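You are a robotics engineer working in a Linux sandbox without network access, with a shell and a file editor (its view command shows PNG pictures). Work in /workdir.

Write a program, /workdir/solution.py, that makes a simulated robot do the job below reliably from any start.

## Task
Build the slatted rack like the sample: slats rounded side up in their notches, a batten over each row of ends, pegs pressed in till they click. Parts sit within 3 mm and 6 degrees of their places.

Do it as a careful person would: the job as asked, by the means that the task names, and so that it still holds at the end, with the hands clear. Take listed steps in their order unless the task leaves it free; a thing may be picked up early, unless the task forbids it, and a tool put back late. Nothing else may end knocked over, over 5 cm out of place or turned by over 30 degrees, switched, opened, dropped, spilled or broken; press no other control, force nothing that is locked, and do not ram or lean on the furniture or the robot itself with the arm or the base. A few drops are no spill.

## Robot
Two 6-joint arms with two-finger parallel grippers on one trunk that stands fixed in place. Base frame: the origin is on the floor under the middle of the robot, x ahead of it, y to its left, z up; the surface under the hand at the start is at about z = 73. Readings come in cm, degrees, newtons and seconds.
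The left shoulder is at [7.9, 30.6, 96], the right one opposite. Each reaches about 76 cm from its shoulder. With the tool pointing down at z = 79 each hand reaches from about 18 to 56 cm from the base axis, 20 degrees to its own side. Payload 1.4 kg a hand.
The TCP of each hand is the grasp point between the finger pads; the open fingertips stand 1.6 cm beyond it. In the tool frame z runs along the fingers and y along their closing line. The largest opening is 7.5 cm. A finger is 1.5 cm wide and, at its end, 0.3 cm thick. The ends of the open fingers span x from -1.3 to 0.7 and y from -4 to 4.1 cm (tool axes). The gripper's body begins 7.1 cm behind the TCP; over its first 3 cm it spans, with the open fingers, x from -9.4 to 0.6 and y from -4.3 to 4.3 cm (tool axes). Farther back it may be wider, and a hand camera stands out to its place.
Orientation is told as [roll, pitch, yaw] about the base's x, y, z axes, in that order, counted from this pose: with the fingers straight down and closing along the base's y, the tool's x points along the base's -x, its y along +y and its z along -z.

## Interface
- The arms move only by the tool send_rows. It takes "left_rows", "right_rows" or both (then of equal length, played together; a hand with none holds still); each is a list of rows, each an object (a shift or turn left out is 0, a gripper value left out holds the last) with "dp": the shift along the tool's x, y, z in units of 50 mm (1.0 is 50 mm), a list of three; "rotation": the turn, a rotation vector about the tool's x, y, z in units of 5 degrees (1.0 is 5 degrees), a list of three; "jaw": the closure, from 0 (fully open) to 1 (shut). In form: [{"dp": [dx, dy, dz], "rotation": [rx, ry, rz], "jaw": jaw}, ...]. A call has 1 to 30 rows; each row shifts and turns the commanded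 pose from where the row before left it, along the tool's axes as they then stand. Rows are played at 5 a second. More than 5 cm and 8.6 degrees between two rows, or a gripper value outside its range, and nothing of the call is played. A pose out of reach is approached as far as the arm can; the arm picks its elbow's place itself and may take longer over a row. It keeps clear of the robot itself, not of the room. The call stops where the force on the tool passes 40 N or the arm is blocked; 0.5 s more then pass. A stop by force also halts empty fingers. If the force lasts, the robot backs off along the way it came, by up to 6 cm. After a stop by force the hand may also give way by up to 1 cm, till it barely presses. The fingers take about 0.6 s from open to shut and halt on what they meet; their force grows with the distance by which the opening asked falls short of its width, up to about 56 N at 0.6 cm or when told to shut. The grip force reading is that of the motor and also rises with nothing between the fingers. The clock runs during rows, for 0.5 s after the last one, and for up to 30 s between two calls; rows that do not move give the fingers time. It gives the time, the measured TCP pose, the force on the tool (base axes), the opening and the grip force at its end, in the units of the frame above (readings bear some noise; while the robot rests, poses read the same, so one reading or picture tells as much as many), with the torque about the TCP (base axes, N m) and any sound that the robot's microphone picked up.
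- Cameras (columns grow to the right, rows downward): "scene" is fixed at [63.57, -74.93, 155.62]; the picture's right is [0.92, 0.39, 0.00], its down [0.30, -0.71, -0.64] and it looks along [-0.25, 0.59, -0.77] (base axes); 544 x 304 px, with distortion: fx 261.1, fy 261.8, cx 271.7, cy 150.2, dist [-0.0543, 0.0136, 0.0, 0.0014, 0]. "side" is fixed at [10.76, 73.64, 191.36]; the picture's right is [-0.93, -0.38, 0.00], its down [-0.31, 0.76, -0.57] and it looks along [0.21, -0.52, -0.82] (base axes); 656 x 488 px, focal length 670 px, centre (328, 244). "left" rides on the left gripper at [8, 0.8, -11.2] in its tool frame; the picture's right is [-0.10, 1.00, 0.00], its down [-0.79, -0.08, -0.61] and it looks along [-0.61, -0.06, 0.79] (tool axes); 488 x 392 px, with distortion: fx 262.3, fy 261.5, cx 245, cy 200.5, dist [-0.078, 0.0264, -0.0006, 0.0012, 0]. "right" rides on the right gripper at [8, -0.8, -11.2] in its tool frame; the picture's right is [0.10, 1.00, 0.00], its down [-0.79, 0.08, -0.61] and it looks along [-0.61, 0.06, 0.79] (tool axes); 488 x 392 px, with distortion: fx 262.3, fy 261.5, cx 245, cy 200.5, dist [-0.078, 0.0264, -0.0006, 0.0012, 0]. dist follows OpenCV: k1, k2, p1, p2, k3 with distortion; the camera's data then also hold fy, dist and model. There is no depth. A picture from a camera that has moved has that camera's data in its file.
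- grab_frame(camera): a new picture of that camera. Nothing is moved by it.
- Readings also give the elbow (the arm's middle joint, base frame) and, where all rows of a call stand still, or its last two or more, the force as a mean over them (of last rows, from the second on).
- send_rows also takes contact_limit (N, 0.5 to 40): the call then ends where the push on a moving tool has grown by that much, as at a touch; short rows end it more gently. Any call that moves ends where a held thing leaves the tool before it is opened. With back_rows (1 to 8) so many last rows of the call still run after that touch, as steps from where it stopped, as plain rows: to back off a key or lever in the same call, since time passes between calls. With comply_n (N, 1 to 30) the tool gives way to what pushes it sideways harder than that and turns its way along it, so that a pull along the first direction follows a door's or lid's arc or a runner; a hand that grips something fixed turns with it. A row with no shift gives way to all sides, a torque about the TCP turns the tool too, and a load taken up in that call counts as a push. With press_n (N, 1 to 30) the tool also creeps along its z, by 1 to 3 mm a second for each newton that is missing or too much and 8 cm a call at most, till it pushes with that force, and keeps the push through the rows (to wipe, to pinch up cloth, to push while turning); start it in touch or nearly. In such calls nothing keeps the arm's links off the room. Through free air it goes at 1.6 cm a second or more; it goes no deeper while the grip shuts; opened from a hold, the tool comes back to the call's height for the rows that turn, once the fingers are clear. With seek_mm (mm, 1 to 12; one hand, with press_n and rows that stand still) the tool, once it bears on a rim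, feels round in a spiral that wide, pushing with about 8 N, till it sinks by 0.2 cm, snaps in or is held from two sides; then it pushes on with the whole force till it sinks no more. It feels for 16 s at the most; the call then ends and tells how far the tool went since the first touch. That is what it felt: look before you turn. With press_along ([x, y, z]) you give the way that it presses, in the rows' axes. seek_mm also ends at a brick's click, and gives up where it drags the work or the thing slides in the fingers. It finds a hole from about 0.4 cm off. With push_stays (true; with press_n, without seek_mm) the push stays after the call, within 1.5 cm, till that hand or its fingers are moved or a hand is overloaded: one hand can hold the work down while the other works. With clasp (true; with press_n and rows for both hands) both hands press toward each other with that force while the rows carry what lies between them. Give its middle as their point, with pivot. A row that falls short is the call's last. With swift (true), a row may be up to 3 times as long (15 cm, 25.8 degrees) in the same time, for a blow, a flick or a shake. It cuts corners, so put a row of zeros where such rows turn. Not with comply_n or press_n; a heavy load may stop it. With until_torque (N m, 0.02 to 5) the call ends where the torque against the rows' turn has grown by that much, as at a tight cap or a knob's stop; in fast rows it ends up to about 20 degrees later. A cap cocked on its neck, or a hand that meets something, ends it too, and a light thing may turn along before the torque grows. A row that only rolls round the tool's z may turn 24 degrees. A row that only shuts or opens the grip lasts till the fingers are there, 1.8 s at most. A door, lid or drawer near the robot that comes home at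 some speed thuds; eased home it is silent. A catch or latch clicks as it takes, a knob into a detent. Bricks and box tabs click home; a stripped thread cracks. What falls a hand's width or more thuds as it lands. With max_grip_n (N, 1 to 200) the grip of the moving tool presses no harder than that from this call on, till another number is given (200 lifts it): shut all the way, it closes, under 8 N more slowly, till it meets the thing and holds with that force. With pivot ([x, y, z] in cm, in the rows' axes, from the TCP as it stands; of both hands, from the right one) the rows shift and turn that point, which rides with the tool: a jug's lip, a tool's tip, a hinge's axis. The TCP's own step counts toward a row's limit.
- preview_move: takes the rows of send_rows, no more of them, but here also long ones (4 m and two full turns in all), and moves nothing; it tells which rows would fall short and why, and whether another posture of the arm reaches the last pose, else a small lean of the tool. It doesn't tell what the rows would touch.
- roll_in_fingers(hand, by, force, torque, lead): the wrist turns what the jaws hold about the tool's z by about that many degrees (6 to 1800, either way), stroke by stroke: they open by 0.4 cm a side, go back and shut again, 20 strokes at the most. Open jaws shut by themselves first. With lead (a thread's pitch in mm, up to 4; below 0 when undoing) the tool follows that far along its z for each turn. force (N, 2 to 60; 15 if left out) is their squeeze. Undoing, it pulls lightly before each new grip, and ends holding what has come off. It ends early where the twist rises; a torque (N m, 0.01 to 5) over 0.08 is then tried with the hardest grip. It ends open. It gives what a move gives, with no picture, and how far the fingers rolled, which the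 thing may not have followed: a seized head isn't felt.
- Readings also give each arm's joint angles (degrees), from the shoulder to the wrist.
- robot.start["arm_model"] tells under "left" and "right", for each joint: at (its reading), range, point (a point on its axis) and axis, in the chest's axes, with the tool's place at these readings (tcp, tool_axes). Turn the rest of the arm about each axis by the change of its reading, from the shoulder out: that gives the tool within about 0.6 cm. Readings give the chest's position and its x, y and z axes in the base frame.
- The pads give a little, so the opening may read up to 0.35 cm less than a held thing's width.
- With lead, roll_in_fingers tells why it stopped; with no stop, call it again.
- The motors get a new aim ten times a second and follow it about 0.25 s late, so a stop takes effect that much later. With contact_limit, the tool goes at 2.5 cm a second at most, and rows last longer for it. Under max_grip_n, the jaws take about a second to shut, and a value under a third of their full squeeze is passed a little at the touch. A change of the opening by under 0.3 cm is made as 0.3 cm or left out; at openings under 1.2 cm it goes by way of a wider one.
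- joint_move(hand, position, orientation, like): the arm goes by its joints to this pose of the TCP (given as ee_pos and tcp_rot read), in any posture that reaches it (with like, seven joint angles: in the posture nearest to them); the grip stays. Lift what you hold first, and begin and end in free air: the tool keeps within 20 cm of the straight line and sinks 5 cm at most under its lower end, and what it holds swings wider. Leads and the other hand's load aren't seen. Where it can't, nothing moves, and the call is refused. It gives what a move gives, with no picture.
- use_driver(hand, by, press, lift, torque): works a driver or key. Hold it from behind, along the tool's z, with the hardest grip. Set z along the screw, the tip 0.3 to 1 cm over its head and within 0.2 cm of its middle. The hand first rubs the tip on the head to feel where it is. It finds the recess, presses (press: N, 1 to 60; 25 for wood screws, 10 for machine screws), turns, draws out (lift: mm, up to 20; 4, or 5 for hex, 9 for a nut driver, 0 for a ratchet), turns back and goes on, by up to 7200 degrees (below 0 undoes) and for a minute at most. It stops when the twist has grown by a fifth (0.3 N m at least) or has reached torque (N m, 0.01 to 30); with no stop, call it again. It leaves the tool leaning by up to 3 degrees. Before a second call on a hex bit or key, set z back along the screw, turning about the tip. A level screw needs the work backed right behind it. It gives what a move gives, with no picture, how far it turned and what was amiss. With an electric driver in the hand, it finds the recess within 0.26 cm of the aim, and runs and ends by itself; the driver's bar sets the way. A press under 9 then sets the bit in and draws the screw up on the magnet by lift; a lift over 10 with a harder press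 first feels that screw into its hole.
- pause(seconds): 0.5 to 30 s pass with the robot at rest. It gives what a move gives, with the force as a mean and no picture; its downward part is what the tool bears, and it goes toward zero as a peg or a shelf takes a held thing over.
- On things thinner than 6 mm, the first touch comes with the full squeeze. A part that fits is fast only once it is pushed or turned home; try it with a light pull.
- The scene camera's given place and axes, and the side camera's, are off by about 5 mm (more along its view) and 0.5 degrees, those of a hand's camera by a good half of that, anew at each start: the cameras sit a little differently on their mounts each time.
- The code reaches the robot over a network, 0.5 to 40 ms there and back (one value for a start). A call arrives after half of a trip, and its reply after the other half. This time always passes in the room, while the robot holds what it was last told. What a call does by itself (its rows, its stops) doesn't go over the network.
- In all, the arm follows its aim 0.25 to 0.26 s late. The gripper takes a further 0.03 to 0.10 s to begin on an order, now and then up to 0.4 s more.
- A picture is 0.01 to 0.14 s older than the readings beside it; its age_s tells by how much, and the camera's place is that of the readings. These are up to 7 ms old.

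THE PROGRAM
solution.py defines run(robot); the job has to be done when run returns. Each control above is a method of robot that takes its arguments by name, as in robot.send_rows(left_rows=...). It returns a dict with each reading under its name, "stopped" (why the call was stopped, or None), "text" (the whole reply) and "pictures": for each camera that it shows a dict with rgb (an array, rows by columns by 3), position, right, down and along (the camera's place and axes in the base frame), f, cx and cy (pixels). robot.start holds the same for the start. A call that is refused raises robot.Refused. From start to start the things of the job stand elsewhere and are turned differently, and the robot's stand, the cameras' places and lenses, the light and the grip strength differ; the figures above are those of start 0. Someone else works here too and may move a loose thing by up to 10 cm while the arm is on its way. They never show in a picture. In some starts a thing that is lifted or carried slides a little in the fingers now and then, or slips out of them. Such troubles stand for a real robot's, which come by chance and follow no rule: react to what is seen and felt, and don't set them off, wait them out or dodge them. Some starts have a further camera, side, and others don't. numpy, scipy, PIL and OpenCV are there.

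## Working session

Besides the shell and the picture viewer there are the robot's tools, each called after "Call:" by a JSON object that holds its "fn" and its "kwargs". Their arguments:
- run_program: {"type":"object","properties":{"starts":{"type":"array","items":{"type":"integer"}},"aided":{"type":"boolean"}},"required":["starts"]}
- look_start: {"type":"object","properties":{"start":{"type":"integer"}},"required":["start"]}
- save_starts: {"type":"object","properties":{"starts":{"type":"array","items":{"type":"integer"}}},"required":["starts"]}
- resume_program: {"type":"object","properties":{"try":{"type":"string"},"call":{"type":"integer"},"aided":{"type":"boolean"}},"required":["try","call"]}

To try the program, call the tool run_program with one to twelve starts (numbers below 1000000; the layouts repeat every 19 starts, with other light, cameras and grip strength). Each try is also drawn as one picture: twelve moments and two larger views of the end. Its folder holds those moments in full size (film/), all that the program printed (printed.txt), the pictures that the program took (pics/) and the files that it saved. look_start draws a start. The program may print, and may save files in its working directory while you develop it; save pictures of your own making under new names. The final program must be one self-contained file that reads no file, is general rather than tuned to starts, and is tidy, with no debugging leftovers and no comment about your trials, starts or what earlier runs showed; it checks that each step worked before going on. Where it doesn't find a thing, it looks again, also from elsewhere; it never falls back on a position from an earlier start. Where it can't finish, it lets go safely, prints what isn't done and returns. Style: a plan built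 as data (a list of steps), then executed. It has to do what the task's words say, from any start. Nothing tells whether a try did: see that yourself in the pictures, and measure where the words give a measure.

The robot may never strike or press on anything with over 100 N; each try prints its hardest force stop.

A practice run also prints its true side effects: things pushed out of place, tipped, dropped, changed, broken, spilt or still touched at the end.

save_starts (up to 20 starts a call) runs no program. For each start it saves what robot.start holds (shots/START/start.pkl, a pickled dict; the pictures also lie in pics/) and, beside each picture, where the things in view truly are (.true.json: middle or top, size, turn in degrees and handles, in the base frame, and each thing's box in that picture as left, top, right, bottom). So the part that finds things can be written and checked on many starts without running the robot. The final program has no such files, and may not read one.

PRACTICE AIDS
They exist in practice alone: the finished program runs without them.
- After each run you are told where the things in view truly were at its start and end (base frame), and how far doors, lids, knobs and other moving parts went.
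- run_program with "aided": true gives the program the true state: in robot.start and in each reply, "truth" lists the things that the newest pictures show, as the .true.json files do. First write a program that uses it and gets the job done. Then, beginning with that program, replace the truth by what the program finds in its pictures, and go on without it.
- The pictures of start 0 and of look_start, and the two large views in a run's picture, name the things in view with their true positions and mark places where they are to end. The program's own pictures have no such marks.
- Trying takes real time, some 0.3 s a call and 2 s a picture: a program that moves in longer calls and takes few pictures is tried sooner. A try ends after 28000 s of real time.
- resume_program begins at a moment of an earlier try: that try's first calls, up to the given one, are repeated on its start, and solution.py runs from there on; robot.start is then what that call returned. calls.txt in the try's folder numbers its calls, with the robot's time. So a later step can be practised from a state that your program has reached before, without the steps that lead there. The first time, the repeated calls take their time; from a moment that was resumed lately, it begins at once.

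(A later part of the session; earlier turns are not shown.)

Call:
{"fn": "run_program", "kwargs": {"starts": [50,51,52,53,54,55,56,57,58,59,60,61], "aided": false}}

```text
start 50: the program ran to its end; ended at 1415 s after 754 calls; force stops 0; side effects: none; picture: runs/048_start50/film.png
truly, at the start (base frame, cm): notched rack frame middle [56.5, 0.0, 74.5], turned -90.0 degrees; wide green slat middle [61.5, 28.2, 73.6], turned 84.0 degrees; narrow pale slat middle [72.1, 43.7, 73.6], turned 58.0 degrees; narrow pale slat middle [43.0, 34.5, 73.6], turned -176.0 degrees; narrow pale slat middle [58.4, 34.3, 73.6], turned -99.0 degrees; wide green slat middle [61.3, -34.4, 73.6], turned 77.0 degrees; narrow pale slat middle [59.8, 21.0, 73.6], turned -97.0 degrees; narrow pale slat middle [57.5, -20.2, 73.6], turned -91.0 degrees; narrow pale slat middle [57.2, -28.8, 73.6], turned -90.0 degrees; wide green slat middle [44.2, -36.6, 73.6], turned 0.0 degrees; dark batten middle [36.9, 25.0, 73.5], turned 88.0 degrees; dark batten middle [41.8, 0.0, 73.5], turned -90.0 degrees; wooden peg middle [55.5, -44.6, 73.9], turned -96.0 degrees; wooden peg middle [34.3, -21.0, 73.9], turned 14.0 degrees; wooden peg middle [49.1, -36.9, 73.7], turned -104.0 degrees; wooden peg middle [34.9, -12.3, 73.7], turned -102.0 degrees
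truly, at the end (base frame, cm): notched rack frame middle [56.4, -0.1, 74.5], turned -90.0 degrees; wide green slat middle [56.5, 13.3, 75.4], turned 90.0 degrees; narrow pale slat middle [56.5, 10.0, 75.4], turned 90.0 degrees; narrow pale slat middle [56.5, 6.7, 75.4], turned -90.0 degrees; narrow pale slat middle [56.5, 3.3, 75.4], turned -90.0 degrees; wide green slat middle [56.5, 0.0, 75.4], turned 90.0 degrees; narrow pale slat middle [56.5, -3.5, 75.4], turned -90.0 degrees; narrow pale slat middle [56.4, -6.8, 75.4], turned -90.0 degrees; narrow pale slat middle [56.5, -10.1, 75.4], turned -90.0 degrees; wide green slat middle [56.5, -13.4, 75.4], turned 90.0 degrees; dark batten middle [44.4, -0.6, 75.8], turned 105.0 degrees; dark batten middle [65.0, 0.2, 76.6], turned -91.0 degrees; wooden peg middle [46.9, -28.7, 73.7], turned 163.0 degrees; wooden peg middle [34.3, -21.0, 73.9], turned 14.0 degrees; wooden peg middle [50.0, -37.3, 73.7], turned -32.0 degrees; wooden peg middle [34.9, -12.3, 73.7], turned -102.0 degrees
[stock 28: 15+0] | 122  batten is not where it was| [stock 132: 5+10] | 149  frame is not where it was| [stock 159: 4+11] | 163  frame is not where it was| [stock 173: 4+11] | 177  frame is not where it was| [stock 187: 4+11] | 188  near batten is not where it was| [stock 198: 4+11] | 199  near batten is not where it was| [stock 209: 4+11] | 211  frame is not where it was| [stock 221: 4+11] | 222  near batten is not where it was| [stock 232: 4+11] | 233  near batten is not where it was| | 233 eg (near left peg), lay_out_peg (far left peg), la|

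start 51: the program ran to its end; ended at 1346 s after 784 calls; force stops 0; side effects: none; picture: runs/048_start51/film.png
truly, at the start (base frame, cm): notched rack frame middle [56.5, -5.0, 74.5], turned -90.0 degrees; wide green slat middle [56.3, 20.5, 73.6], turned 95.0 degrees; narrow pale slat middle [56.8, 27.3, 73.6], turned -96.0 degrees; narrow pale slat middle [70.4, 34.4, 73.6], turned -85.0 degrees; narrow pale slat middle [43.2, 30.5, 73.6], turned 176.0 degrees; wide green slat middle [67.3, -41.6, 73.6], turned 66.0 degrees; narrow pale slat middle [63.6, 15.8, 73.6], turned 94.0 degrees; narrow pale slat middle [57.4, -25.1, 73.6], turned 89.0 degrees; narrow pale slat middle [56.2, -30.3, 73.6], turned -89.0 degrees; wide green slat middle [50.8, -51.2, 73.6], turned 90.0 degrees; dark batten middle [36.8, 18.3, 73.5], turned 88.0 degrees; dark batten middle [42.0, -3.1, 73.5], turned -91.0 degrees; wooden peg middle [52.9, -38.9, 73.9], turned -76.0 degrees; wooden peg middle [35.2, -17.1, 73.9], turned 96.0 degrees; wooden peg middle [35.6, -22.8, 73.7], turned 38.0 degrees; wooden peg middle [47.9, -41.9, 73.7], turned 35.0 degrees
truly, at the end (base frame, cm): notched rack frame middle [55.0, -4.4, 74.5], turned -98.0 degrees; wide green slat middle [56.7, 8.8, 75.4], turned 82.0 degrees; narrow pale slat middle [54.6, -7.7, 75.4], turned -98.0 degrees; narrow pale slat middle [56.3, 5.5, 75.4], turned -98.0 degrees; narrow pale slat middle [55.9, 2.2, 75.4], turned 82.0 degrees; wide green slat middle [55.0, -4.5, 75.4], turned 82.0 degrees; narrow pale slat middle [54.1, -11.1, 75.4], turned 82.0 degrees; narrow pale slat middle [55.5, -1.1, 75.4], turned 82.0 degrees; narrow pale slat middle [53.7, -14.4, 75.4], turned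 -98.0 degrees; wide green slat middle [53.2, -17.7, 75.4], turned 82.0 degrees; dark batten middle [46.6, -3.2, 76.6], turned 82.0 degrees; dark batten middle [63.5, -5.6, 76.6], turned -98.0 degrees; wooden peg middle [44.3, -19.5, 76.4], turned -93.0 degrees; wooden peg middle [65.7, 10.6, 76.4], turned 38.0 degrees; wooden peg middle [48.6, 12.9, 76.4], turned 98.0 degrees; wooden peg middle [61.4, -21.7, 76.4], turned -126.0 degrees
[stock 18: 15+0] [stock 181: 0+15] | 181 The rack is built.|

start 52: the program ran to its end; ended at 1564 s after 888 calls; force stops 0; side effects: none; picture: runs/048_start52/film.png
truly, at the start (base frame, cm): notched rack frame middle [51.8, 3.8, 74.5], turned -91.0 degrees; wide green slat middle [51.1, 26.9, 73.6], turned -91.0 degrees; narrow pale slat middle [41.7, 41.5, 73.6], turned -102.0 degrees; narrow pale slat middle [51.5, 37.0, 73.6], turned -90.0 degrees; narrow pale slat middle [56.8, 32.4, 73.6], turned 99.0 degrees; wide green slat middle [59.7, -32.5, 73.6], turned -85.0 degrees; narrow pale slat middle [36.3, 28.2, 73.6], turned 168.0 degrees; narrow pale slat middle [52.1, -19.4, 73.6], turned -106.0 degrees; narrow pale slat middle [50.9, -28.0, 73.6], turned -90.0 degrees; wide green slat middle [54.4, -42.5, 73.6], turned 112.0 degrees; dark batten middle [31.0, 0.0, 73.5], turned -90.0 degrees; dark batten middle [36.8, 0.0, 73.5], turned -90.0 degrees; wooden peg middle [27.6, -26.5, 73.9], turned 36.0 degrees; wooden peg middle [26.6, -13.1, 73.9], turned 121.0 degrees; wooden peg middle [42.2, -41.6, 73.7], turned -109.0 degrees; wooden peg middle [32.9, -20.8, 73.7], turned 35.0 degrees
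truly, at the end (base frame, cm): notched rack frame middle [49.9, 3.4, 74.5], turned -91.0 degrees; wide green slat middle [50.2, 16.8, 75.4], turned -91.0 degrees; narrow pale slat middle [50.1, 13.4, 75.4], turned -91.0 degrees; narrow pale slat middle [50.1, 10.1, 75.4], turned -91.0 degrees; narrow pale slat middle [50.0, 6.7, 75.4], turned -91.0 degrees; wide green slat middle [49.9, 3.4, 75.4], turned -91.0 degrees; narrow pale slat middle [49.9, 0.0, 75.4], turned 89.0 degrees; narrow pale slat middle [49.8, -3.3, 75.4], turned -91.0 degrees; narrow pale slat middle [49.7, -6.7, 75.4], turned -91.0 degrees; wide green slat middle [49.6, -10.0, 75.4], turned 89.0 degrees; dark batten middle [58.4, 3.1, 76.6], turned -91.0 degrees; dark batten middle [41.4, 3.6, 76.6], turned -91.0 degrees; wooden peg middle [58.2, -13.1, 76.4], turned -77.0 degrees; wooden peg middle [41.6, 19.9, 76.4], turned 160.0 degrees; wooden peg middle [41.0, -12.7, 76.4], turned -134.0 degrees; wooden peg middle [58.8, 19.5, 76.4], turned 63.0 degrees
[stock 18: 15+0] | 71  slat does not go into its notches| [stock 91: 10+5] | 93  batten is not where it was| [stock 113: 10+5] [stock 231: 0+15] | 231 The rack is built.|

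start 53: the program ran to its end; ended at 1615 s after 893 calls; force stops 0; side effects: none; picture: runs/048_start53/film.png
truly, at the start (base frame, cm): notched rack frame middle [56.8, -5.4, 74.5], turned -93.0 degrees; wide green slat middle [48.1, 22.3, 73.6], turned -95.0 degrees; narrow pale slat middle [55.4, 39.6, 73.6], turned -119.0 degrees; narrow pale slat middle [49.8, 30.7, 73.6], turned -91.0 degrees; narrow pale slat middle [63.5, 26.5, 73.6], turned -90.0 degrees; wide green slat middle [60.2, -38.3, 73.6], turned -103.0 degrees; narrow pale slat middle [57.7, 17.9, 73.6], turned -92.0 degrees; narrow pale slat middle [57.6, -28.2, 73.6], turned -93.0 degrees; narrow pale slat middle [56.5, -32.0, 73.6], turned -89.0 degrees; wide green slat middle [56.8, -46.9, 73.6], turned 98.0 degrees; dark batten middle [35.2, -0.3, 73.5], turned -92.0 degrees; dark batten middle [42.1, -8.8, 73.5], turned -87.0 degrees; wooden peg middle [42.6, -48.0, 73.9], turned -35.0 degrees; wooden peg middle [35.0, -48.5, 73.9], turned -91.0 degrees; wooden peg middle [46.0, -40.0, 73.7], turned 117.0 degrees; wooden peg middle [43.2, -32.0, 73.7], turned -31.0 degrees
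truly, at the end (base frame, cm): notched rack frame middle [55.1, -5.7, 74.5], turned -101.0 degrees; wide green slat middle [57.7, 7.4, 75.4], turned -101.0 degrees; narrow pale slat middle [57.0, 4.1, 75.4], turned -101.0 degrees; narrow pale slat middle [56.4, 0.8, 75.4], turned -101.0 degrees; narrow pale slat middle [55.8, -2.4, 75.4], turned -101.0 degrees; wide green slat middle [55.1, -5.7, 75.4], turned -101.0 degrees; narrow pale slat middle [54.5, -9.0, 75.4], turned -101.0 degrees; narrow pale slat middle [53.9, -12.3, 75.4], turned -101.0 degrees; narrow pale slat middle [53.2, -15.6, 75.4], turned -101.0 degrees; wide green slat middle [52.6, -18.8, 75.4], turned 79.0 degrees; dark batten middle [46.8, -4.1, 76.6], turned -101.0 degrees; dark batten middle [63.5, -7.3, 76.6], turned -101.0 degrees; wooden peg middle [60.5, -23.3, 76.3], turned -161.0 degrees; wooden peg middle [43.6, -20.1, 76.4], turned 113.0 degrees; wooden peg middle [49.8, 11.9, 76.5], turned -117.0 degrees; wooden peg middle [66.6, 8.7, 76.4], turned 80.0 degrees
[stock 28: 15+0] | 68  pale slat is not to be seen in fingers| [stock 88: 10+5] | 183  near batten is not where it was| [stock 193: 2+13] [stock 219: 0+15] | 219 The rack is built.|

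start 54: the program ran to its end; ended at 2131 s after 1172 calls; force stops 0; side effects: none; picture: runs/048_start54/film.png
truly, at the start (base frame, cm): notched rack frame middle [49.0, -4.9, 74.5], turned -92.0 degrees; wide green slat middle [60.6, 23.5, 73.6], turned -94.0 degrees; narrow pale slat middle [47.0, 41.1, 73.6], turned -43.0 degrees; narrow pale slat middle [51.3, 31.2, 73.6], turned -92.0 degrees; narrow pale slat middle [40.4, 23.3, 73.6], turned -88.0 degrees; wide green slat middle [48.3, -40.2, 73.6], turned -96.0 degrees; narrow pale slat middle [44.1, 16.3, 73.6], turned -94.0 degrees; narrow pale slat middle [48.6, -26.1, 73.6], turned -92.0 degrees; narrow pale slat middle [51.7, -31.1, 73.6], turned -81.0 degrees; wide green slat middle [45.1, -45.9, 73.6], turned 89.0 degrees; dark batten middle [26.3, 10.4, 73.5], turned -87.0 degrees; dark batten middle [33.6, -5.5, 73.5], turned -84.0 degrees; wooden peg middle [23.8, -14.5, 73.9], turned 60.0 degrees; wooden peg middle [24.9, -35.9, 73.9], turned 123.0 degrees; wooden peg middle [30.5, -49.9, 73.7], turned 119.0 degrees; wooden peg middle [38.0, -32.2, 73.7], turned 91.0 degrees
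truly, at the end (base frame, cm): notched rack frame middle [47.5, -4.2, 74.5], turned -92.0 degrees; wide green slat middle [47.9, 9.2, 75.4], turned -92.0 degrees; narrow pale slat middle [47.8, 5.8, 75.4], turned 88.0 degrees; narrow pale slat middle [47.7, 2.5, 75.4], turned -92.0 degrees; narrow pale slat middle [47.6, -0.9, 75.4], turned -92.0 degrees; wide green slat middle [47.5, -4.2, 75.4], turned -92.0 degrees; narrow pale slat middle [47.4, -7.5, 75.4], turned -92.0 degrees; narrow pale slat middle [47.3, -10.9, 75.4], turned -92.0 degrees; narrow pale slat middle [47.2, -14.2, 75.4], turned -92.0 degrees; wide green slat middle [47.1, -17.6, 75.4], turned 88.0 degrees; dark batten middle [39.0, -3.9, 76.6], turned -92.0 degrees; dark batten middle [56.0, -4.4, 76.6], turned -92.0 degrees; wooden peg middle [39.4, 12.4, 76.4], turned 134.0 degrees; wooden peg middle [56.6, 11.8, 76.3], turned -138.0 degrees; wooden peg middle [55.6, -20.8, 76.3], turned -133.0 degrees; wooden peg middle [38.4, -20.2, 76.4], turned -123.0 degrees
[stock 28: 15+0] | 29  standing peg is not where it was| [stock 49: 15+0] | 79  held thing left tool| [stock 99: 11+4] | 110  slat 5 from right does not lie in its notches| [stock 130: 11+4] | 189  held thing left tool| [stock 199: 5+10] | 200  standing peg is not where it was| [stock 210: 5+10] | 228  right arm does not reach| [stock 238: 3+12] | 252  right arm is held back| [stock 262: 2+13] | 265  right arm is held back| [stock 275: 2+13] | 279  right arm does not reach| [stock 289: 2+13] | 295  near batten is not where it was| [stock 305: 2+13] [stock 339: 0+15] | 339 The rack is built.|

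start 55: the program ran to its end; ended at 1949 s after 1153 calls; force stops 0; side effects: none; picture: runs/048_start55/film.png
truly, at the start (base frame, cm): notched rack frame middle [46.1, 8.4, 74.5], turned -92.0 degrees; wide green slat middle [36.1, 37.4, 73.6], turned -99.0 degrees; narrow pale slat middle [46.5, 53.3, 73.6], turned 83.0 degrees; narrow pale slat middle [35.4, 46.7, 73.6], turned 92.0 degrees; narrow pale slat middle [46.0, 42.6, 73.6], turned -91.0 degrees; wide green slat middle [44.4, -22.7, 73.6], turned -82.0 degrees; narrow pale slat middle [41.2, 30.6, 73.6], turned 97.0 degrees; narrow pale slat middle [46.4, -12.8, 73.6], turned -92.0 degrees; narrow pale slat middle [44.7, -17.0, 73.6], turned -90.0 degrees; wide green slat middle [42.1, -30.9, 73.6], turned 78.0 degrees; dark batten middle [26.5, 14.6, 73.5], turned -91.0 degrees; dark batten middle [31.1, 6.4, 73.5], turned -90.0 degrees; wooden peg middle [22.9, -32.6, 73.9], turned 135.0 degrees; wooden peg middle [23.3, -26.8, 73.9], turned 40.0 degrees; wooden peg middle [24.0, -21.7, 73.7], turned 70.0 degrees; wooden peg middle [21.2, -2.5, 73.7], turned -40.0 degrees
truly, at the end (base frame, cm): notched rack frame middle [43.2, 8.7, 74.5], turned -94.0 degrees; wide green slat middle [44.2, 22.0, 75.4], turned -94.0 degrees; narrow pale slat middle [43.9, 18.7, 75.4], turned 86.0 degrees; narrow pale slat middle [43.7, 15.4, 75.4], turned 86.0 degrees; narrow pale slat middle [43.5, 12.0, 75.4], turned -94.0 degrees; wide green slat middle [43.3, 8.6, 75.4], turned -94.0 degrees; narrow pale slat middle [43.1, 5.3, 75.4], turned 86.0 degrees; narrow pale slat middle [42.8, 2.0, 75.4], turned -94.0 degrees; narrow pale slat middle [42.6, -1.3, 75.4], turned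 -94.0 degrees; wide green slat middle [42.4, -4.7, 75.4], turned 86.0 degrees; dark batten middle [34.6, 9.3, 76.6], turned -94.0 degrees; dark batten middle [52.0, 8.1, 76.6], turned -94.0 degrees; wooden peg middle [33.5, -7.0, 76.4], turned -48.0 degrees; wooden peg middle [23.3, -26.8, 73.9], turned 40.0 degrees; wooden peg middle [35.7, 25.5, 76.3], turned 108.0 degrees; wooden peg middle [50.7, -8.2, 76.4], turned 113.0 degrees
[stock 18: 15+0] | 104  held thing left tool| [stock 124: 4+11] | 154  right arm is held back| [stock 164: 2+13] | 167  right arm is held back| [stock 187: 2+13] | 190  right arm fell short| [stock 210: 2+13] | 228  right arm is held back| [stock 238: 1+14] | 242  right arm is held back| [stock 252: 1+14] | 256  right arm is held back| [stock 266: 1+14] | 270  right arm fell short| [stock 280: 1+14] | 284  right arm fell short| [stock 304: 1+14] | 308  right arm fell short| [stock 318: 1+14] | 322  right arm is held back| [stock 342: 1+14] | 346  right arm fell short| | 346 Not done: set_peg (far left peg), press_peg (far l|

start 56: the program ran to its end; ended at 1544 s after 885 calls; force stops 0; side effects: none; picture: runs/048_start56/film.png
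truly, at the start (base frame, cm): notched rack frame middle [52.2, 0.8, 74.5], turned -95.0 degrees; wide green slat middle [51.5, 27.5, 73.6], turned -89.0 degrees; narrow pale slat middle [33.3, 28.8, 73.6], turned 37.0 degrees; narrow pale slat middle [56.7, 39.5, 73.6], turned -88.0 degrees; narrow pale slat middle [51.0, 32.9, 73.6], turned -95.0 degrees; wide green slat middle [38.3, -34.3, 73.6], turned -2.0 degrees; narrow pale slat middle [55.1, 23.4, 73.6], turned 88.0 degrees; narrow pale slat middle [62.4, -31.5, 73.6], turned 75.0 degrees; narrow pale slat middle [55.5, -20.0, 73.6], turned 89.0 degrees; wide green slat middle [54.8, -44.5, 73.6], turned 71.0 degrees; dark batten middle [31.6, 1.8, 73.5], turned -90.0 degrees; dark batten middle [36.8, -2.3, 73.5], turned -92.0 degrees; wooden peg middle [26.1, -27.4, 73.9], turned -151.0 degrees; wooden peg middle [44.3, -31.4, 73.9], turned 176.0 degrees; wooden peg middle [31.1, -46.5, 73.7], turned -154.0 degrees; wooden peg middle [25.1, -6.0, 73.5], turned -179.0 degrees
truly, at the end (base frame, cm): notched rack frame middle [51.1, 1.0, 74.5], turned -98.0 degrees; wide green slat middle [51.1, 1.0, 75.4], turned -98.0 degrees; narrow pale slat middle [51.6, 4.3, 75.4], turned 82.0 degrees; narrow pale slat middle [52.5, 10.9, 75.4], turned -98.0 degrees; narrow pale slat middle [52.0, 7.6, 75.4], turned -98.0 degrees; wide green slat middle [52.9, 14.3, 75.4], turned 82.0 degrees; narrow pale slat middle [50.7, -2.3, 75.4], turned 82.0 degrees; narrow pale slat middle [49.7, -8.9, 75.4], turned 82.0 degrees; narrow pale slat middle [50.2, -5.6, 75.4], turned 82.0 degrees; wide green slat middle [49.3, -12.3, 75.4], turned 82.0 degrees; dark batten middle [42.7, 2.2, 76.6], turned -98.0 degrees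; dark batten middle [59.6, -0.1, 76.6], turned -98.0 degrees; wooden peg middle [61.9, 16.0, 76.4], turned 93.0 degrees; wooden peg middle [57.4, -16.3, 76.4], turned -121.0 degrees; wooden peg middle [40.3, -14.0, 76.4], turned -124.0 degrees; wooden peg middle [44.8, 18.3, 76.4], turned -112.0 degrees
[stock 18: 15+0] | 79  left arm does not reach| [stock 89: 7+8] | 175  peg does not go into batten's hole| [stock 185: 2+13] [stock 211: 0+15] | 211 The rack is built.|

start 57: the program ran to its end; ended at 1616 s after 953 calls; force stops 0; side effects: none; picture: runs/048_start57/film.png
truly, at the start (base frame, cm): notched rack frame middle [50.8, -6.6, 74.5], turned -88.0 degrees; wide green slat middle [51.6, 21.9, 73.6], turned -88.0 degrees; narrow pale slat middle [45.5, 35.6, 73.6], turned -96.0 degrees; narrow pale slat middle [33.8, 22.1, 73.6], turned -41.0 degrees; narrow pale slat middle [54.7, 30.7, 73.6], turned -87.0 degrees; wide green slat middle [60.2, -40.8, 73.6], turned 99.0 degrees; narrow pale slat middle [52.8, 15.2, 73.6], turned -84.0 degrees; narrow pale slat middle [47.3, -27.0, 73.6], turned -89.0 degrees; narrow pale slat middle [57.1, -31.0, 73.6], turned -92.0 degrees; wide green slat middle [46.0, -50.6, 73.6], turned 100.0 degrees; dark batten middle [31.0, -5.0, 73.5], turned -90.0 degrees; dark batten middle [35.4, -5.4, 73.5], turned -89.0 degrees; wooden peg middle [44.2, -43.3, 73.9], turned -57.0 degrees; wooden peg middle [26.2, -9.4, 73.9], turned 102.0 degrees; wooden peg middle [25.8, -20.8, 73.7], turned 167.0 degrees; wooden peg middle [41.1, -35.1, 73.7], turned 52.0 degrees
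truly, at the end (base frame, cm): notched rack frame middle [49.4, -5.8, 74.5], turned -87.0 degrees; wide green slat middle [49.4, -5.8, 75.4], turned -87.0 degrees; narrow pale slat middle [48.9, 4.2, 75.4], turned -87.0 degrees; narrow pale slat middle [49.3, -2.5, 75.4], turned -87.0 degrees; narrow pale slat middle [49.1, 0.9, 75.4], turned -87.0 degrees; wide green slat middle [50.1, -19.2, 75.4], turned 93.0 degrees; narrow pale slat middle [49.6, -9.2, 75.4], turned -87.0 degrees; narrow pale slat middle [49.8, -12.5, 75.4], turned -87.0 degrees; narrow pale slat middle [50.0, -15.9, 75.4], turned -87.0 degrees; wide green slat middle [48.7, 7.6, 75.4], turned 93.0 degrees; dark batten middle [40.9, -6.2, 76.6], turned -87.0 degrees; dark batten middle [57.9, -5.3, 76.6], turned -87.0 degrees; wooden peg middle [41.7, -22.5, 76.5], turned -107.0 degrees; wooden peg middle [40.0, 10.0, 76.4], turned 170.0 degrees; wooden peg middle [57.1, 10.9, 76.4], turned -9.0 degrees; wooden peg middle [58.8, -21.6, 76.5], turned -134.0 degrees
[stock 28: 15+0] | 121  peg lies badly in fingers| [stock 131: 4+11] | 139  held thing left tool| [stock 159: 3+11] | 165  right arm is held back| [stock 185: 3+12] | 205  near batten is not where it was| [stock 215: 2+13] [stock 244: 0+15] | 244 The rack is built.|

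start 58: the program ran to its end; ended at 1545 s after 884 calls; force stops 0; side effects: none; picture: runs/048_start58/film.png
truly, at the start (base frame, cm): notched rack frame middle [58.3, 1.2, 74.5], turned -96.0 degrees; wide green slat middle [61.5, 27.9, 73.6], turned -89.0 degrees; narrow pale slat middle [56.1, 41.3, 73.6], turned -95.0 degrees; narrow pale slat middle [57.0, 37.0, 73.6], turned -86.0 degrees; narrow pale slat middle [58.3, 32.3, 73.6], turned -90.0 degrees; wide green slat middle [57.4, -31.2, 73.6], turned -92.0 degrees; narrow pale slat middle [59.1, 22.6, 73.6], turned -92.0 degrees; narrow pale slat middle [55.8, -20.5, 73.6], turned -95.0 degrees; narrow pale slat middle [59.3, -44.2, 73.6], turned 89.0 degrees; wide green slat middle [56.7, -38.2, 73.6], turned -83.0 degrees; dark batten middle [35.0, 10.0, 73.5], turned -89.0 degrees; dark batten middle [42.0, 1.2, 73.5], turned -94.0 degrees; wooden peg middle [31.5, -30.7, 73.9], turned -76.0 degrees; wooden peg middle [43.6, -37.2, 73.9], turned 29.0 degrees; wooden peg middle [44.0, -43.4, 73.7], turned -90.0 degrees; wooden peg middle [62.7, -26.7, 73.7], turned -161.0 degrees
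truly, at the end (base frame, cm): notched rack frame middle [57.4, 1.3, 74.5], turned -91.0 degrees; wide green slat middle [57.6, 14.6, 75.4], turned -91.0 degrees; narrow pale slat middle [57.6, 11.3, 75.4], turned -91.0 degrees; narrow pale slat middle [57.5, 8.0, 75.4], turned -91.0 degrees; narrow pale slat middle [57.5, 4.6, 75.4], turned -91.0 degrees; wide green slat middle [57.5, 1.3, 75.4], turned -91.0 degrees; narrow pale slat middle [57.4, -2.0, 75.4], turned -91.0 degrees; narrow pale slat middle [57.4, -5.4, 75.4], turned -91.0 degrees; narrow pale slat middle [57.3, -8.8, 75.4], turned 90.0 degrees; wide green slat middle [57.3, -12.1, 75.4], turned -91.0 degrees; dark batten middle [48.9, 1.3, 76.6], turned -91.0 degrees; dark batten middle [66.0, 1.1, 76.6], turned -91.0 degrees; wooden peg middle [48.6, -14.9, 76.3], turned -106.0 degrees; wooden peg middle [66.2, 17.5, 76.4], turned 18.0 degrees; wooden peg middle [65.8, -15.1, 76.4], turned -90.0 degrees; wooden peg middle [49.0, 17.7, 76.3], turned 119.0 degrees
[stock 18: 15+0] | 136  hand has no room at peg| [stock 146: 3+12] [stock 201: 0+15] | 201 The rack is built.|

start 59: the program ran to its end; ended at 1100 s after 613 calls; force stops 0; side effects: none; picture: runs/048_start59/film.png
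truly, at the start (base frame, cm): notched rack frame middle [51.5, 0.0, 74.5], turned -90.0 degrees; wide green slat middle [50.9, 26.4, 73.6], turned -90.0 degrees; narrow pale slat middle [56.3, 41.0, 73.6], turned -95.0 degrees; narrow pale slat middle [52.3, 36.2, 73.6], turned -89.0 degrees; narrow pale slat middle [54.2, 31.2, 73.6], turned -83.0 degrees; wide green slat middle [52.5, -31.7, 73.6], turned -89.0 degrees; narrow pale slat middle [51.8, 21.0, 73.6], turned -97.0 degrees; narrow pale slat middle [63.1, -20.5, 73.6], turned -92.0 degrees; narrow pale slat middle [53.7, -27.7, 73.6], turned -92.0 degrees; wide green slat middle [55.7, -35.6, 73.6], turned -90.0 degrees; dark batten middle [27.9, -17.3, 73.5], turned 93.0 degrees; dark batten middle [37.1, 14.2, 73.5], turned -94.0 degrees; wooden peg middle [40.0, -44.7, 73.9], turned 180.0 degrees; wooden peg middle [64.6, -41.4, 73.9], turned -62.0 degrees; wooden peg middle [34.6, -17.4, 73.7], turned -83.0 degrees; wooden peg middle [40.5, -36.7, 73.7], turned -31.0 degrees
truly, at the end (base frame, cm): notched rack frame middle [53.4, -0.1, 74.5], turned -92.0 degrees; wide green slat middle [53.8, 13.3, 75.4], turned -92.0 degrees; narrow pale slat middle [53.8, 9.9, 75.4], turned -92.0 degrees; narrow pale slat middle [53.7, 6.6, 75.4], turned -92.0 degrees; narrow pale slat middle [53.6, 3.3, 75.4], turned -92.0 degrees; wide green slat middle [53.5, -0.1, 75.4], turned -92.0 degrees; narrow pale slat middle [53.4, -3.4, 75.4], turned -92.0 degrees; narrow pale slat middle [53.1, -6.8, 75.4], turned -92.0 degrees; narrow pale slat middle [53.1, -10.1, 75.4], turned -92.0 degrees; wide green slat middle [53.0, -13.4, 75.4], turned -92.0 degrees; dark batten middle [61.8, -0.4, 76.6], turned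 89.0 degrees; dark batten middle [41.7, 1.2, 73.5], turned -92.0 degrees; wooden peg middle [40.0, -44.7, 73.9], turned 180.0 degrees; wooden peg middle [64.6, -41.4, 73.9], turned -62.0 degrees; wooden peg middle [34.6, -17.4, 73.7], turned -83.0 degrees; wooden peg middle [40.5, -36.7, 73.7], turned -31.0 degrees
[stock 18: 15+0] | 103  batten is not where it was| [stock 113: 5+10] | 120  near batten is not where it was| [stock 130: 5+10] | 130  no part can be brought to its place| [stock 140: 5+10] | 140  no part can be brought to its place| [stock 150: 5+10] | 150  no part can be brought to its place| [stock 160: 5+10] | 160  no part can be brought to its place| [stock 170: 5+10] | 170  no part can be brought to its place| [stock 190: 5+10] | 190  no part can be brought to its place| [stock 200: 5+10] | 200  no part can be brought to its place| | 200 near left peg), press_peg (near left peg), lay_out|

start 60: the program ran to its end; ended at 1407 s after 824 calls; force stops 0; side effects: none; picture: runs/048_start60/film.png
truly, at the start (base frame, cm): notched rack frame middle [52.7, -4.2, 74.5], turned 90.0 degrees; wide green slat middle [48.4, 21.9, 73.6], turned -92.0 degrees; narrow pale slat middle [43.8, 37.1, 73.6], turned -78.0 degrees; narrow pale slat middle [39.4, 31.8, 73.6], turned -88.0 degrees; narrow pale slat middle [57.3, 27.5, 73.6], turned -90.0 degrees; wide green slat middle [46.8, -37.7, 73.6], turned -94.0 degrees; narrow pale slat middle [54.6, 17.1, 73.6], turned -89.0 degrees; narrow pale slat middle [53.3, -27.9, 73.6], turned -85.0 degrees; narrow pale slat middle [57.1, -32.6, 73.6], turned -86.0 degrees; wide green slat middle [49.4, -43.9, 73.6], turned -94.0 degrees; dark batten middle [31.2, -1.6, 73.5],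 turned -87.0 degrees; dark batten middle [38.4, -7.4, 73.5], turned -89.0 degrees; wooden peg middle [29.4, -32.4, 73.9], turned 22.0 degrees; wooden peg middle [59.2, -51.7, 73.9], turned -168.0 degrees; wooden peg middle [27.0, -46.1, 73.7], turned 70.0 degrees; wooden peg middle [38.9, -28.4, 73.7], turned 154.0 degrees
truly, at the end (base frame, cm): notched rack frame middle [51.7, -3.7, 74.5], turned 91.0 degrees; wide green slat middle [51.3, 9.6, 75.4], turned -88.0 degrees; narrow pale slat middle [51.4, 6.3, 75.4], turned -89.0 degrees; narrow pale slat middle [51.5, 3.0, 75.4], turned -89.0 degrees; narrow pale slat middle [51.6, -0.4, 75.4], turned -89.0 degrees; wide green slat middle [51.7, -3.7, 75.4], turned -88.0 degrees; narrow pale slat middle [51.8, -7.1, 75.4], turned -89.0 degrees; narrow pale slat middle [51.9, -10.4, 75.4], turned -89.0 degrees; narrow pale slat middle [51.9, -13.8, 75.4], turned -89.0 degrees; wide green slat middle [52.0, -17.1, 75.4], turned -89.0 degrees; dark batten middle [43.1, -3.9, 76.6], turned -89.0 degrees; dark batten middle [60.2, -3.4, 76.6], turned -89.0 degrees; wooden peg middle [59.9, 12.8, 76.4], turned 106.0 degrees; wooden peg middle [60.7, -19.8, 76.3], turned -44.0 degrees; wooden peg middle [43.5, -20.2, 76.3], turned -132.0 degrees; wooden peg middle [42.7, 12.4, 76.3], turned 174.0 degrees
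[stock 18: 15+0] | 130  right arm is held back| [stock 140: 2+13] | 143  right arm is held back| [stock 153: 2+13] [stock 200: 0+15] | 200 The rack is built.|

start 61: the program ran to its end; ended at 1493 s after 884 calls; force stops 0; side effects: none; picture: runs/048_start61/film.png
truly, at the start (base frame, cm): notched rack frame middle [56.8, -9.3, 74.5], turned -91.0 degrees; wide green slat middle [47.4, 17.1, 73.6], turned 82.0 degrees; narrow pale slat middle [45.6, 31.5, 73.6], turned -83.0 degrees; narrow pale slat middle [52.8, 27.2, 73.6], turned -89.0 degrees; narrow pale slat middle [52.3, 23.7, 73.6], turned -90.0 degrees; wide green slat middle [69.0, -46.5, 73.6], turned -86.0 degrees; narrow pale slat middle [52.1, 11.8, 73.6], turned -96.0 degrees; narrow pale slat middle [54.2, -29.3, 73.6], turned -91.0 degrees; narrow pale slat middle [62.7, -40.1, 73.6], turned -97.0 degrees; wide green slat middle [40.9, -55.5, 73.6], turned 104.0 degrees; dark batten middle [32.9, -6.5, 73.5], turned -90.0 degrees; dark batten middle [38.6, -7.3, 73.5], turned -90.0 degrees; wooden peg middle [61.3, -55.3, 73.9], turned -93.0 degrees; wooden peg middle [34.6, -32.7, 73.9], turned -43.0 degrees; wooden peg middle [49.3, -47.6, 73.7], turned 130.0 degrees; wooden peg middle [56.0, -49.4, 73.7], turned -36.0 degrees
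truly, at the end (base frame, cm): notched rack frame middle [55.0, -9.3, 74.5], turned -94.0 degrees; wide green slat middle [56.0, 4.1, 75.4], turned 86.0 degrees; narrow pale slat middle [55.6, -2.6, 75.4], turned -94.0 degrees; narrow pale slat middle [55.3, -6.0, 75.4], turned -94.0 degrees; narrow pale slat middle [54.8, -12.6, 75.4], turned -94.0 degrees; wide green slat middle [55.1, -9.3, 75.4], turned -94.0 degrees; narrow pale slat middle [54.6, -15.9, 75.4], turned -94.0 degrees; narrow pale slat middle [55.8, 0.8, 75.4], turned -94.0 degrees; narrow pale slat middle [54.3, -19.3, 75.4], turned -94.0 degrees; wide green slat middle [54.1, -22.6, 75.4], turned 86.0 degrees; dark batten middle [46.5, -8.7, 76.6], turned -94.0 degrees; dark batten middle [63.6, -9.9, 76.6], turned -94.0 degrees; wooden peg middle [62.4, -26.1, 76.4], turned -121.0 degrees; wooden peg middle [47.6, 7.6, 76.3], turned 68.0 degrees; wooden peg middle [64.8, 6.4, 76.3], turned -20.0 degrees; wooden peg middle [45.3, -24.9, 76.3], turned -94.0 degrees
[stock 18: 15+0] | 163  held thing left tool| [stock 173: 1+14] [stock 197: 0+15] | 197 The rack is built.|
```

```bash
cd /workdir; cat tmp/log.py | head -70; cat tmp/sh.py; cat tmp/w3.py
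```

```text
"""python tmp/log.py RUN list FROM TO [tags] | show N N N ... [k=2 crop=..]"""
exec(open('/workdir/tmp/lib.py').read())
def note(*a,**k): pass
def load(run):
    d=(glob.glob(f'runs/{run}') or sorted(glob.glob(f'runs/{run}*')))[0]; L=pickle.load(open(d+'/log.pkl','rb'))
    files=[f for f in sorted(glob.glob(d+'/pics/*.png'),key=lambda f:int(os.path.basename(f).split('_')[0])) if not os.path.basename(f).startswith('000_')]
    n=max(e['shot'] for e in L); return L,files[-n:] if n else []
def picture(f):
    j=json.load(open(f[:-4]+'.json')); j['rgb']=cv2.imread(f)[:,:,::-1].copy(); return j
import types
def view_of(e,files):
    v=View(picture(files[e['number']-1]),e['view']); Mi=inverse(e['mount']); v.arm=types.SimpleNamespace(load=None); v.number=e['number']
    if e['kind']!='fingertips': v.hidden=v.cover([apply(Mi,s) for s in finger_solids(e['opening'],FINGER)+[PALM]])
    return v
def d6(a,b): return untwist(inverse(a)@b)*[1,1,1,57.3,57.3,57.3]
def line(e):
    t=e['tag']
    if t=='fit': return f"fit {e['kind']} {e['score']:.2f} d{d6(e['guess'],e['pose'])} at {e['pose'][:3,3]}"
    if t=='send': return f"send {e['side']} {e['rows']} t{e['clock']} {e['tool'][:3,3]} o{e['opening']} F{e['force']} {e['text'] or ''}"
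    if t=='reach': return f"reach {e['side']} miss{e['miss']} want{np.degrees(e['goal']-e['q0'])} lack{np.degrees(e['goal']-e['q'])} {'touch' if e['touching'] else ''}"
    if t in('look','start','stock'): return t
    return t+' '+' '.join(f"{k}={np.round(v,2).tolist() if isinstance(v,(np.ndarray,float)) else v}" for k,v in e.items() if k not in('tag','shot','grip','truth','state'))
def shown(run,n,k=1,crop=None,refit=False):
    L,files=load(run)
    es=[e for e in L if e['tag']=='fit' and e['number']==n]; last={e['kind']:e for e in es}
    if not es: im=cv2.resize(picture(files[n-1])['rgb'],None,fx=k,fy=k)
    else:
        v=view_of(es[0],files); things=[Thing(e['kind'],e['pose']) for e in last.values()]
        if refit:
            things=[fit([v],Thing(e['kind'],e['guess']),[Thing(*o) for o in e['others']],e['doubt'],e['reach'],[Thing(*o) for o in e['riders']]) for e in last.values()]
            print(run,n,[(t.kind,round(e['score'],2),round(float(t.score),2)) for t,e in zip(things,last.values())])
        others=[Thing(k,p) for k,p in es[-1]['others'] if not any(k==t.kind and norm(p[:3,3]-t.centre)<1.5 for t in things)]
        im=draw(v,things,others,k,crop,True).copy()
    cv2.putText(im,f'{run} {n}',(5,20),0,.6,(255,255,255),2); return im
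if __name__=='__main__':
    L,files=load(sys.argv[1])
    if sys.argv[2]=='list':
        for e in L:
            if int(sys.argv[3])<=e['shot']<=int(sys.argv[4]) and (e['tag'] in sys.argv[5:] or (len(sys.argv)<6 and e['tag']!='look')): print(e['shot'],line(e))
    else:
        opt=dict(k=1,crop=None,cols=3); ims=[]
        for a in sys.argv[3:]:
            if '=' in a: opt[a.split('=')[0]]=eval(a.split('=')[1])
        for a in sys.argv[3:]:
            if '=' in a: continue
            es=[e for e in L if e['tag']=='fit' and e['number']==int(a)]; last={}
            for e in es: last[e['kind']]=e
            if not es:
                im=cv2.resize(picture(files[int(a)-1])['rgb'],None,fx=opt['k'],fy=opt['k'],interpolation=cv2.INTER_CUBIC); c=opt['crop']; k=opt['k']
                ims.append(im[c[1]*k:c[3]*k,c[0]*k:c[2]*k] if c else im); continue
            v=view_of(es[0],files); things=[Thing(e['kind'],e['pose']) for e in last.values()]
            things+=[Thing(k,e['pose']@inverse(e['guess'])@p) for e in last.values() for k,p in e.get('riders',[]) if not any(k==t.kind and norm(p[:3,3]-t.centre)<1.5 for t in things)]
            others=[Thing(k,p) for k,p in es[-1]['others'] if not any(k==t.kind and norm(p[:3,3]-t.centre)<1.5 for t in things)]
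            im=draw(v,things,others,opt['k'],opt['crop'],True).copy(); cv2.putText(im,a,(5,20),0,.6,(255,255,255),2); ims.append(im)
        mosaic(ims,min(opt['cols'],len(ims)))
"""python tmp/sh.py RUN:N ... [k=1 cols=3]"""
exec(open('/workdir/tmp/log.py').read().split("if __name__")[0])
opt=dict(k=1,cols=3,crop=None,refit=False)
for a in sys.argv[1:]:
    if '=' in a: opt[a.split('=')[0]]=eval(a.split('=')[1])
ims=[]
for a in sys.argv[1:]:
    if ':' in a:
        run,ns=a.split(':')
        ims+=[shown(run,int(n),opt['k'],opt['crop'],opt['refit']) for n in ns.split(',')]
mosaic(ims,min(opt['cols'],len(ims)))
exec(open('/workdir/tmp/log.py').read().split("if __name__")[0])
np.set_printoptions(precision=1,suppress=True,linewidth=200)
run,a,b=sys.argv[1],int(sys.argv[2]),int(sys.argv[3]); key=sys.argv[4] if len(sys.argv)>4 else 'wooden peg'
L,_=load(run); last=None
for e in L:
    if a<=e['shot']<=b:
        if e['tag'] in('look',) and e.get('truth'):
            now=[(*np.round(t['centre'],1).tolist(),t['yaw']) for t in e['truth'] if t['name'].endswith(key)]
            if now!=last: print(e['shot'],now)
            last=now
        elif e['tag'] in('fetch','relay','setback','place','rest','stray','stock'): print(e['shot'],line(e)[:190])
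```

View /workdir/runs/048_start50/film.png

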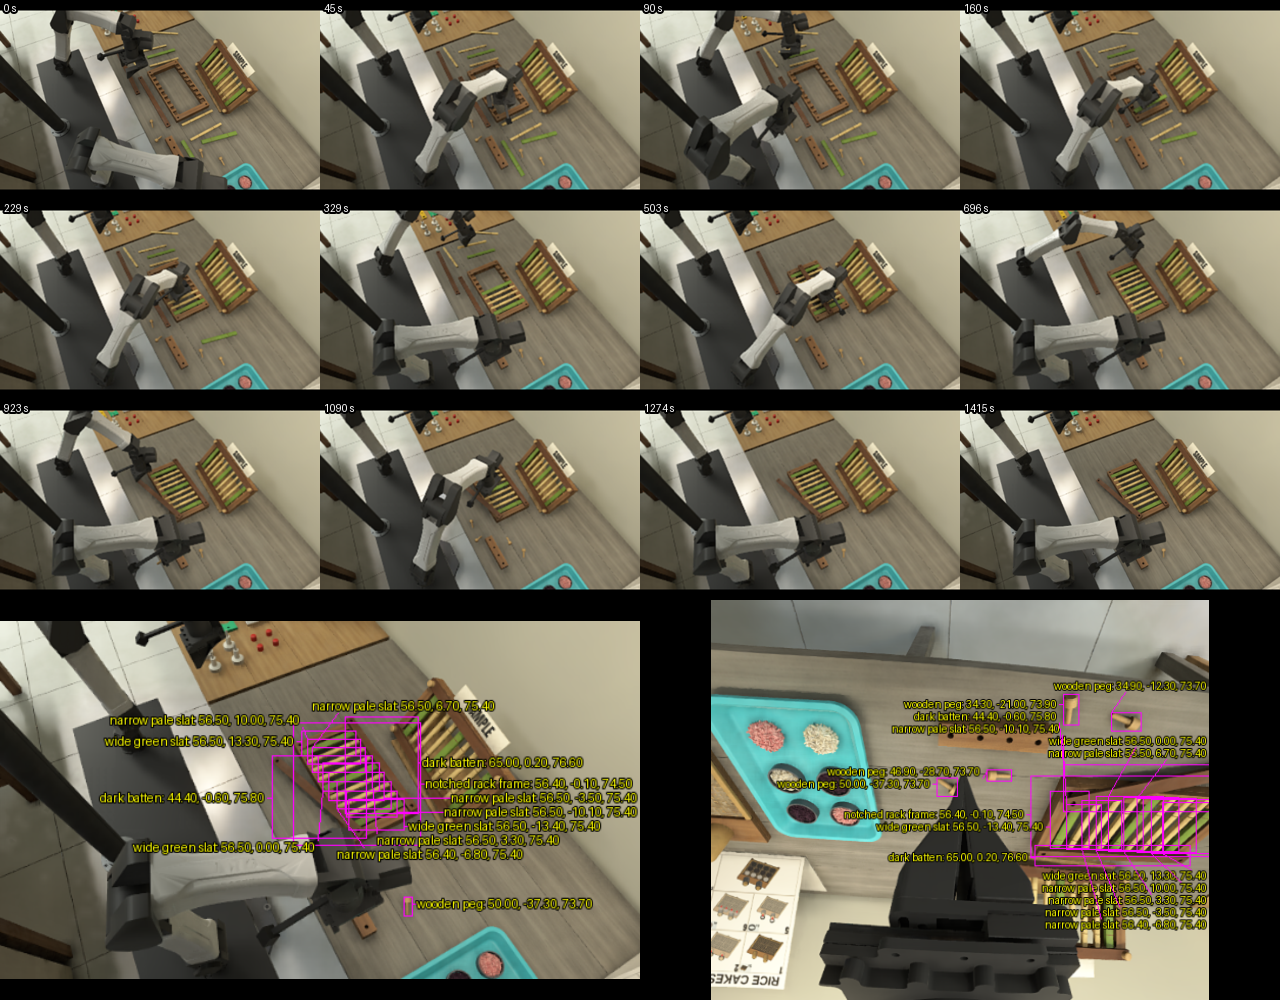

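```bash
cd /workdir && python tmp/log.py 048_start50 list 112 165 place setback fetch relay push batten built steer stray dip tip rest 2>/dev/null | cut -c1-200; python tmp/sh.py 048_start50:136,137,139,140,146,149 k=1 cols=3
```

```text
112 built name=far batten score=0.9
112 built name=far batten score=0.88
112 batten miss=[[-0.49, 1.17, -0.0], [-0.07, 1.17, 0.0]]
112 push side=left cost=2.38 yaw=0 lean=30 point=[8.54, 18.77, 3.55] way=[-0.01, -1.0, -0.0] length=1.17
114 built name=far batten score=0.86
114 built name=far batten score=0.88
114 batten miss=[[-0.6, 0.52, 0.0], [0.08, 0.51, 0.0]]
114 push side=right cost=2.34 yaw=0 lean=40 point=[6.88, -11.6, 3.55] way=[1.0, 0.0, 0.0] length=0.52
116 built name=far batten score=0.84
116 built name=far batten score=0.84
116 batten miss=[[-0.29, 0.52, 0.0], [0.01, 0.52, 0.01]]
116 push side=left cost=2.34 yaw=0 lean=30 point=[8.63, 18.12, 3.56] way=[-0.01, -1.0, -0.0] length=0.52
118 built name=far batten score=0.89
118 built name=far batten score=0.89
118 batten miss=[[-0.23, 0.36, 0.0], [0.01, 0.36, 0.0]]
118 push side=left cost=2.4 yaw=0 lean=30 point=[8.62, 17.96, 3.55] way=[-0.01, -1.0, -0.0] length=0.36
120 built name=far batten score=0.88
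120 built name=far batten score=0.91
120 batten miss=[[-0.23, 0.3, 0.0], [0.03, 0.29, 0.0]]
120 place name=lay_batten near batten
120 fetch side=right cost=0.8 least=0.8 along=-10.5 yaw=0 lean=20 at=[36.82, 25.59, 72.98] lane=0
122 setback why=Setback: the batten is not where it was
132 built name=slat 1 from the right score=0.85
132 built name=slat 2 from the right score=0.96
132 built name=slat 3 from the right score=0.97
132 built name=slat 4 from the right score=0.6
132 built name=slat 5 from the right score=0.55
132 built name=slat 6 from the right score=0.56
132 built name=slat 7 from the right score=0.93
132 built name=slat 8 from the right score=0.91
132 built name=slat 9 from the right score=1.0
132 built name=far batten score=0.8
132 built name=far right peg score=0.38
132 built name=far left peg score=0.17
132 place name=lay_batten near batten
132 fetch side=left cost=1.03 least=0.8 along=10.5 yaw=180 lean=20 at=[36.81, 25.52, 72.94] lane=0
136 steer miss=[[-0.3, 0.2, 1.87], [-0.06, 0.2, 2.2]]
137 steer miss=[[0.02, -0.05, 0.04], [0.01, -0.05, 0.04]]
138 built name=near batten score=0.92
138 built name=near batten score=0.92
138 batten miss=[[0.08, -0.04, 0.02], [0.09, -0.04, 0.0]]
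138 place name=set_peg near right peg
139 built name=near batten score=0.97
139 built name=near batten score=0.96
139 batten miss=[[0.08, -0.04, 0.03], [0.06, -0.04, 0.03]]
139 fetch side=right cost=0.71 least=0.71 along=-0.45 yaw=180 lean=-39 at=[56.16, -42.42, 73.99] lane=0
142 rest top=-3.95 aside=[(np.float64(1.4), np.float64(0.6)), (np.float64(1.4), np.float64(0.56))] at=[56.5, -42.85, 73.25]
144 steer miss=[[-0.12, -0.15, 1.58]]
145 steer miss=[[0.01, 0.05, 0.02]]
145 dip at=[0.58, 0.15, 0.0] error=[0.0, 0.0]
145 tip force=3 at=[-0.66, -0.06, -0.04]
146 built name=near batten score=0.32
146 built name=near batten score=0.33
146 batten miss=[[0.95, -0.03, 0.01], [-9.39, -1.71, 0.01]]
146 push side=left cost=0.4 yaw=0 lean=8 point=[-18.25, 11.6, 3.56] way=[1.0, 0.0, 0.0] length=2.95
148 built name=near batten score=0.43
148 built name=near batten score=0.41
148 batten miss=[[1.23, -1.23, 0.01], [-7.97, -2.55, -0.0]]
148 push side=left cost=0.4 yaw=0 lean=8 point=[-17.19, 11.6, 3.55] way=[1.0, 0.0, 0.0] length=3.19
149 setback why=Setback: the frame is not where it was
159 built name=slat 1 from the right score=1.0
159 built name=slat 2 from the right score=0.87
159 built name=slat 3 from the right score=0.88
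159 built name=slat 4 from the right score=0.64
159 built name=slat 5 from the right score=0.54
159 built name=slat 6 from the right score=0.65
159 built name=slat 7 from the right score=0.97
159 built name=slat 8 from the right score=0.96
159 built name=slat 9 from the right score=0.88
159 built name=far batten score=0.78
159 built name=near batten score=0.47
159 built name=far right peg score=0.36
159 built name=far left peg score=0.31
159 built name=near right peg score=0.29
159 built name=near left peg score=0.11
159 place name=lay_batten near batten
160 built name=near batten score=0.31
160 built name=near batten score=0.33
160 batten miss=[[0.99, -0.02, 0.01], [-9.4, -1.72, 0.01]]
160 push side=left cost=0.4 yaw=0 lean=8 point=[-18.26, 11.6, 3.56] way=[1.0, 0.0, 0.0] length=2.98
162 built name=near batten score=0.44
162 built name=near batten score=0.42
162 batten miss=[[1.27, -1.23, 0.01], [-7.95, -2.56, -0.0]]
162 push side=left cost=0.4 yaw=0 lean=8 point=[-17.17, 11.6, 3.55] way=[1.0, 0.0, 0.0] length=3.22
163 setback why=Setback: the frame is not where it was
```

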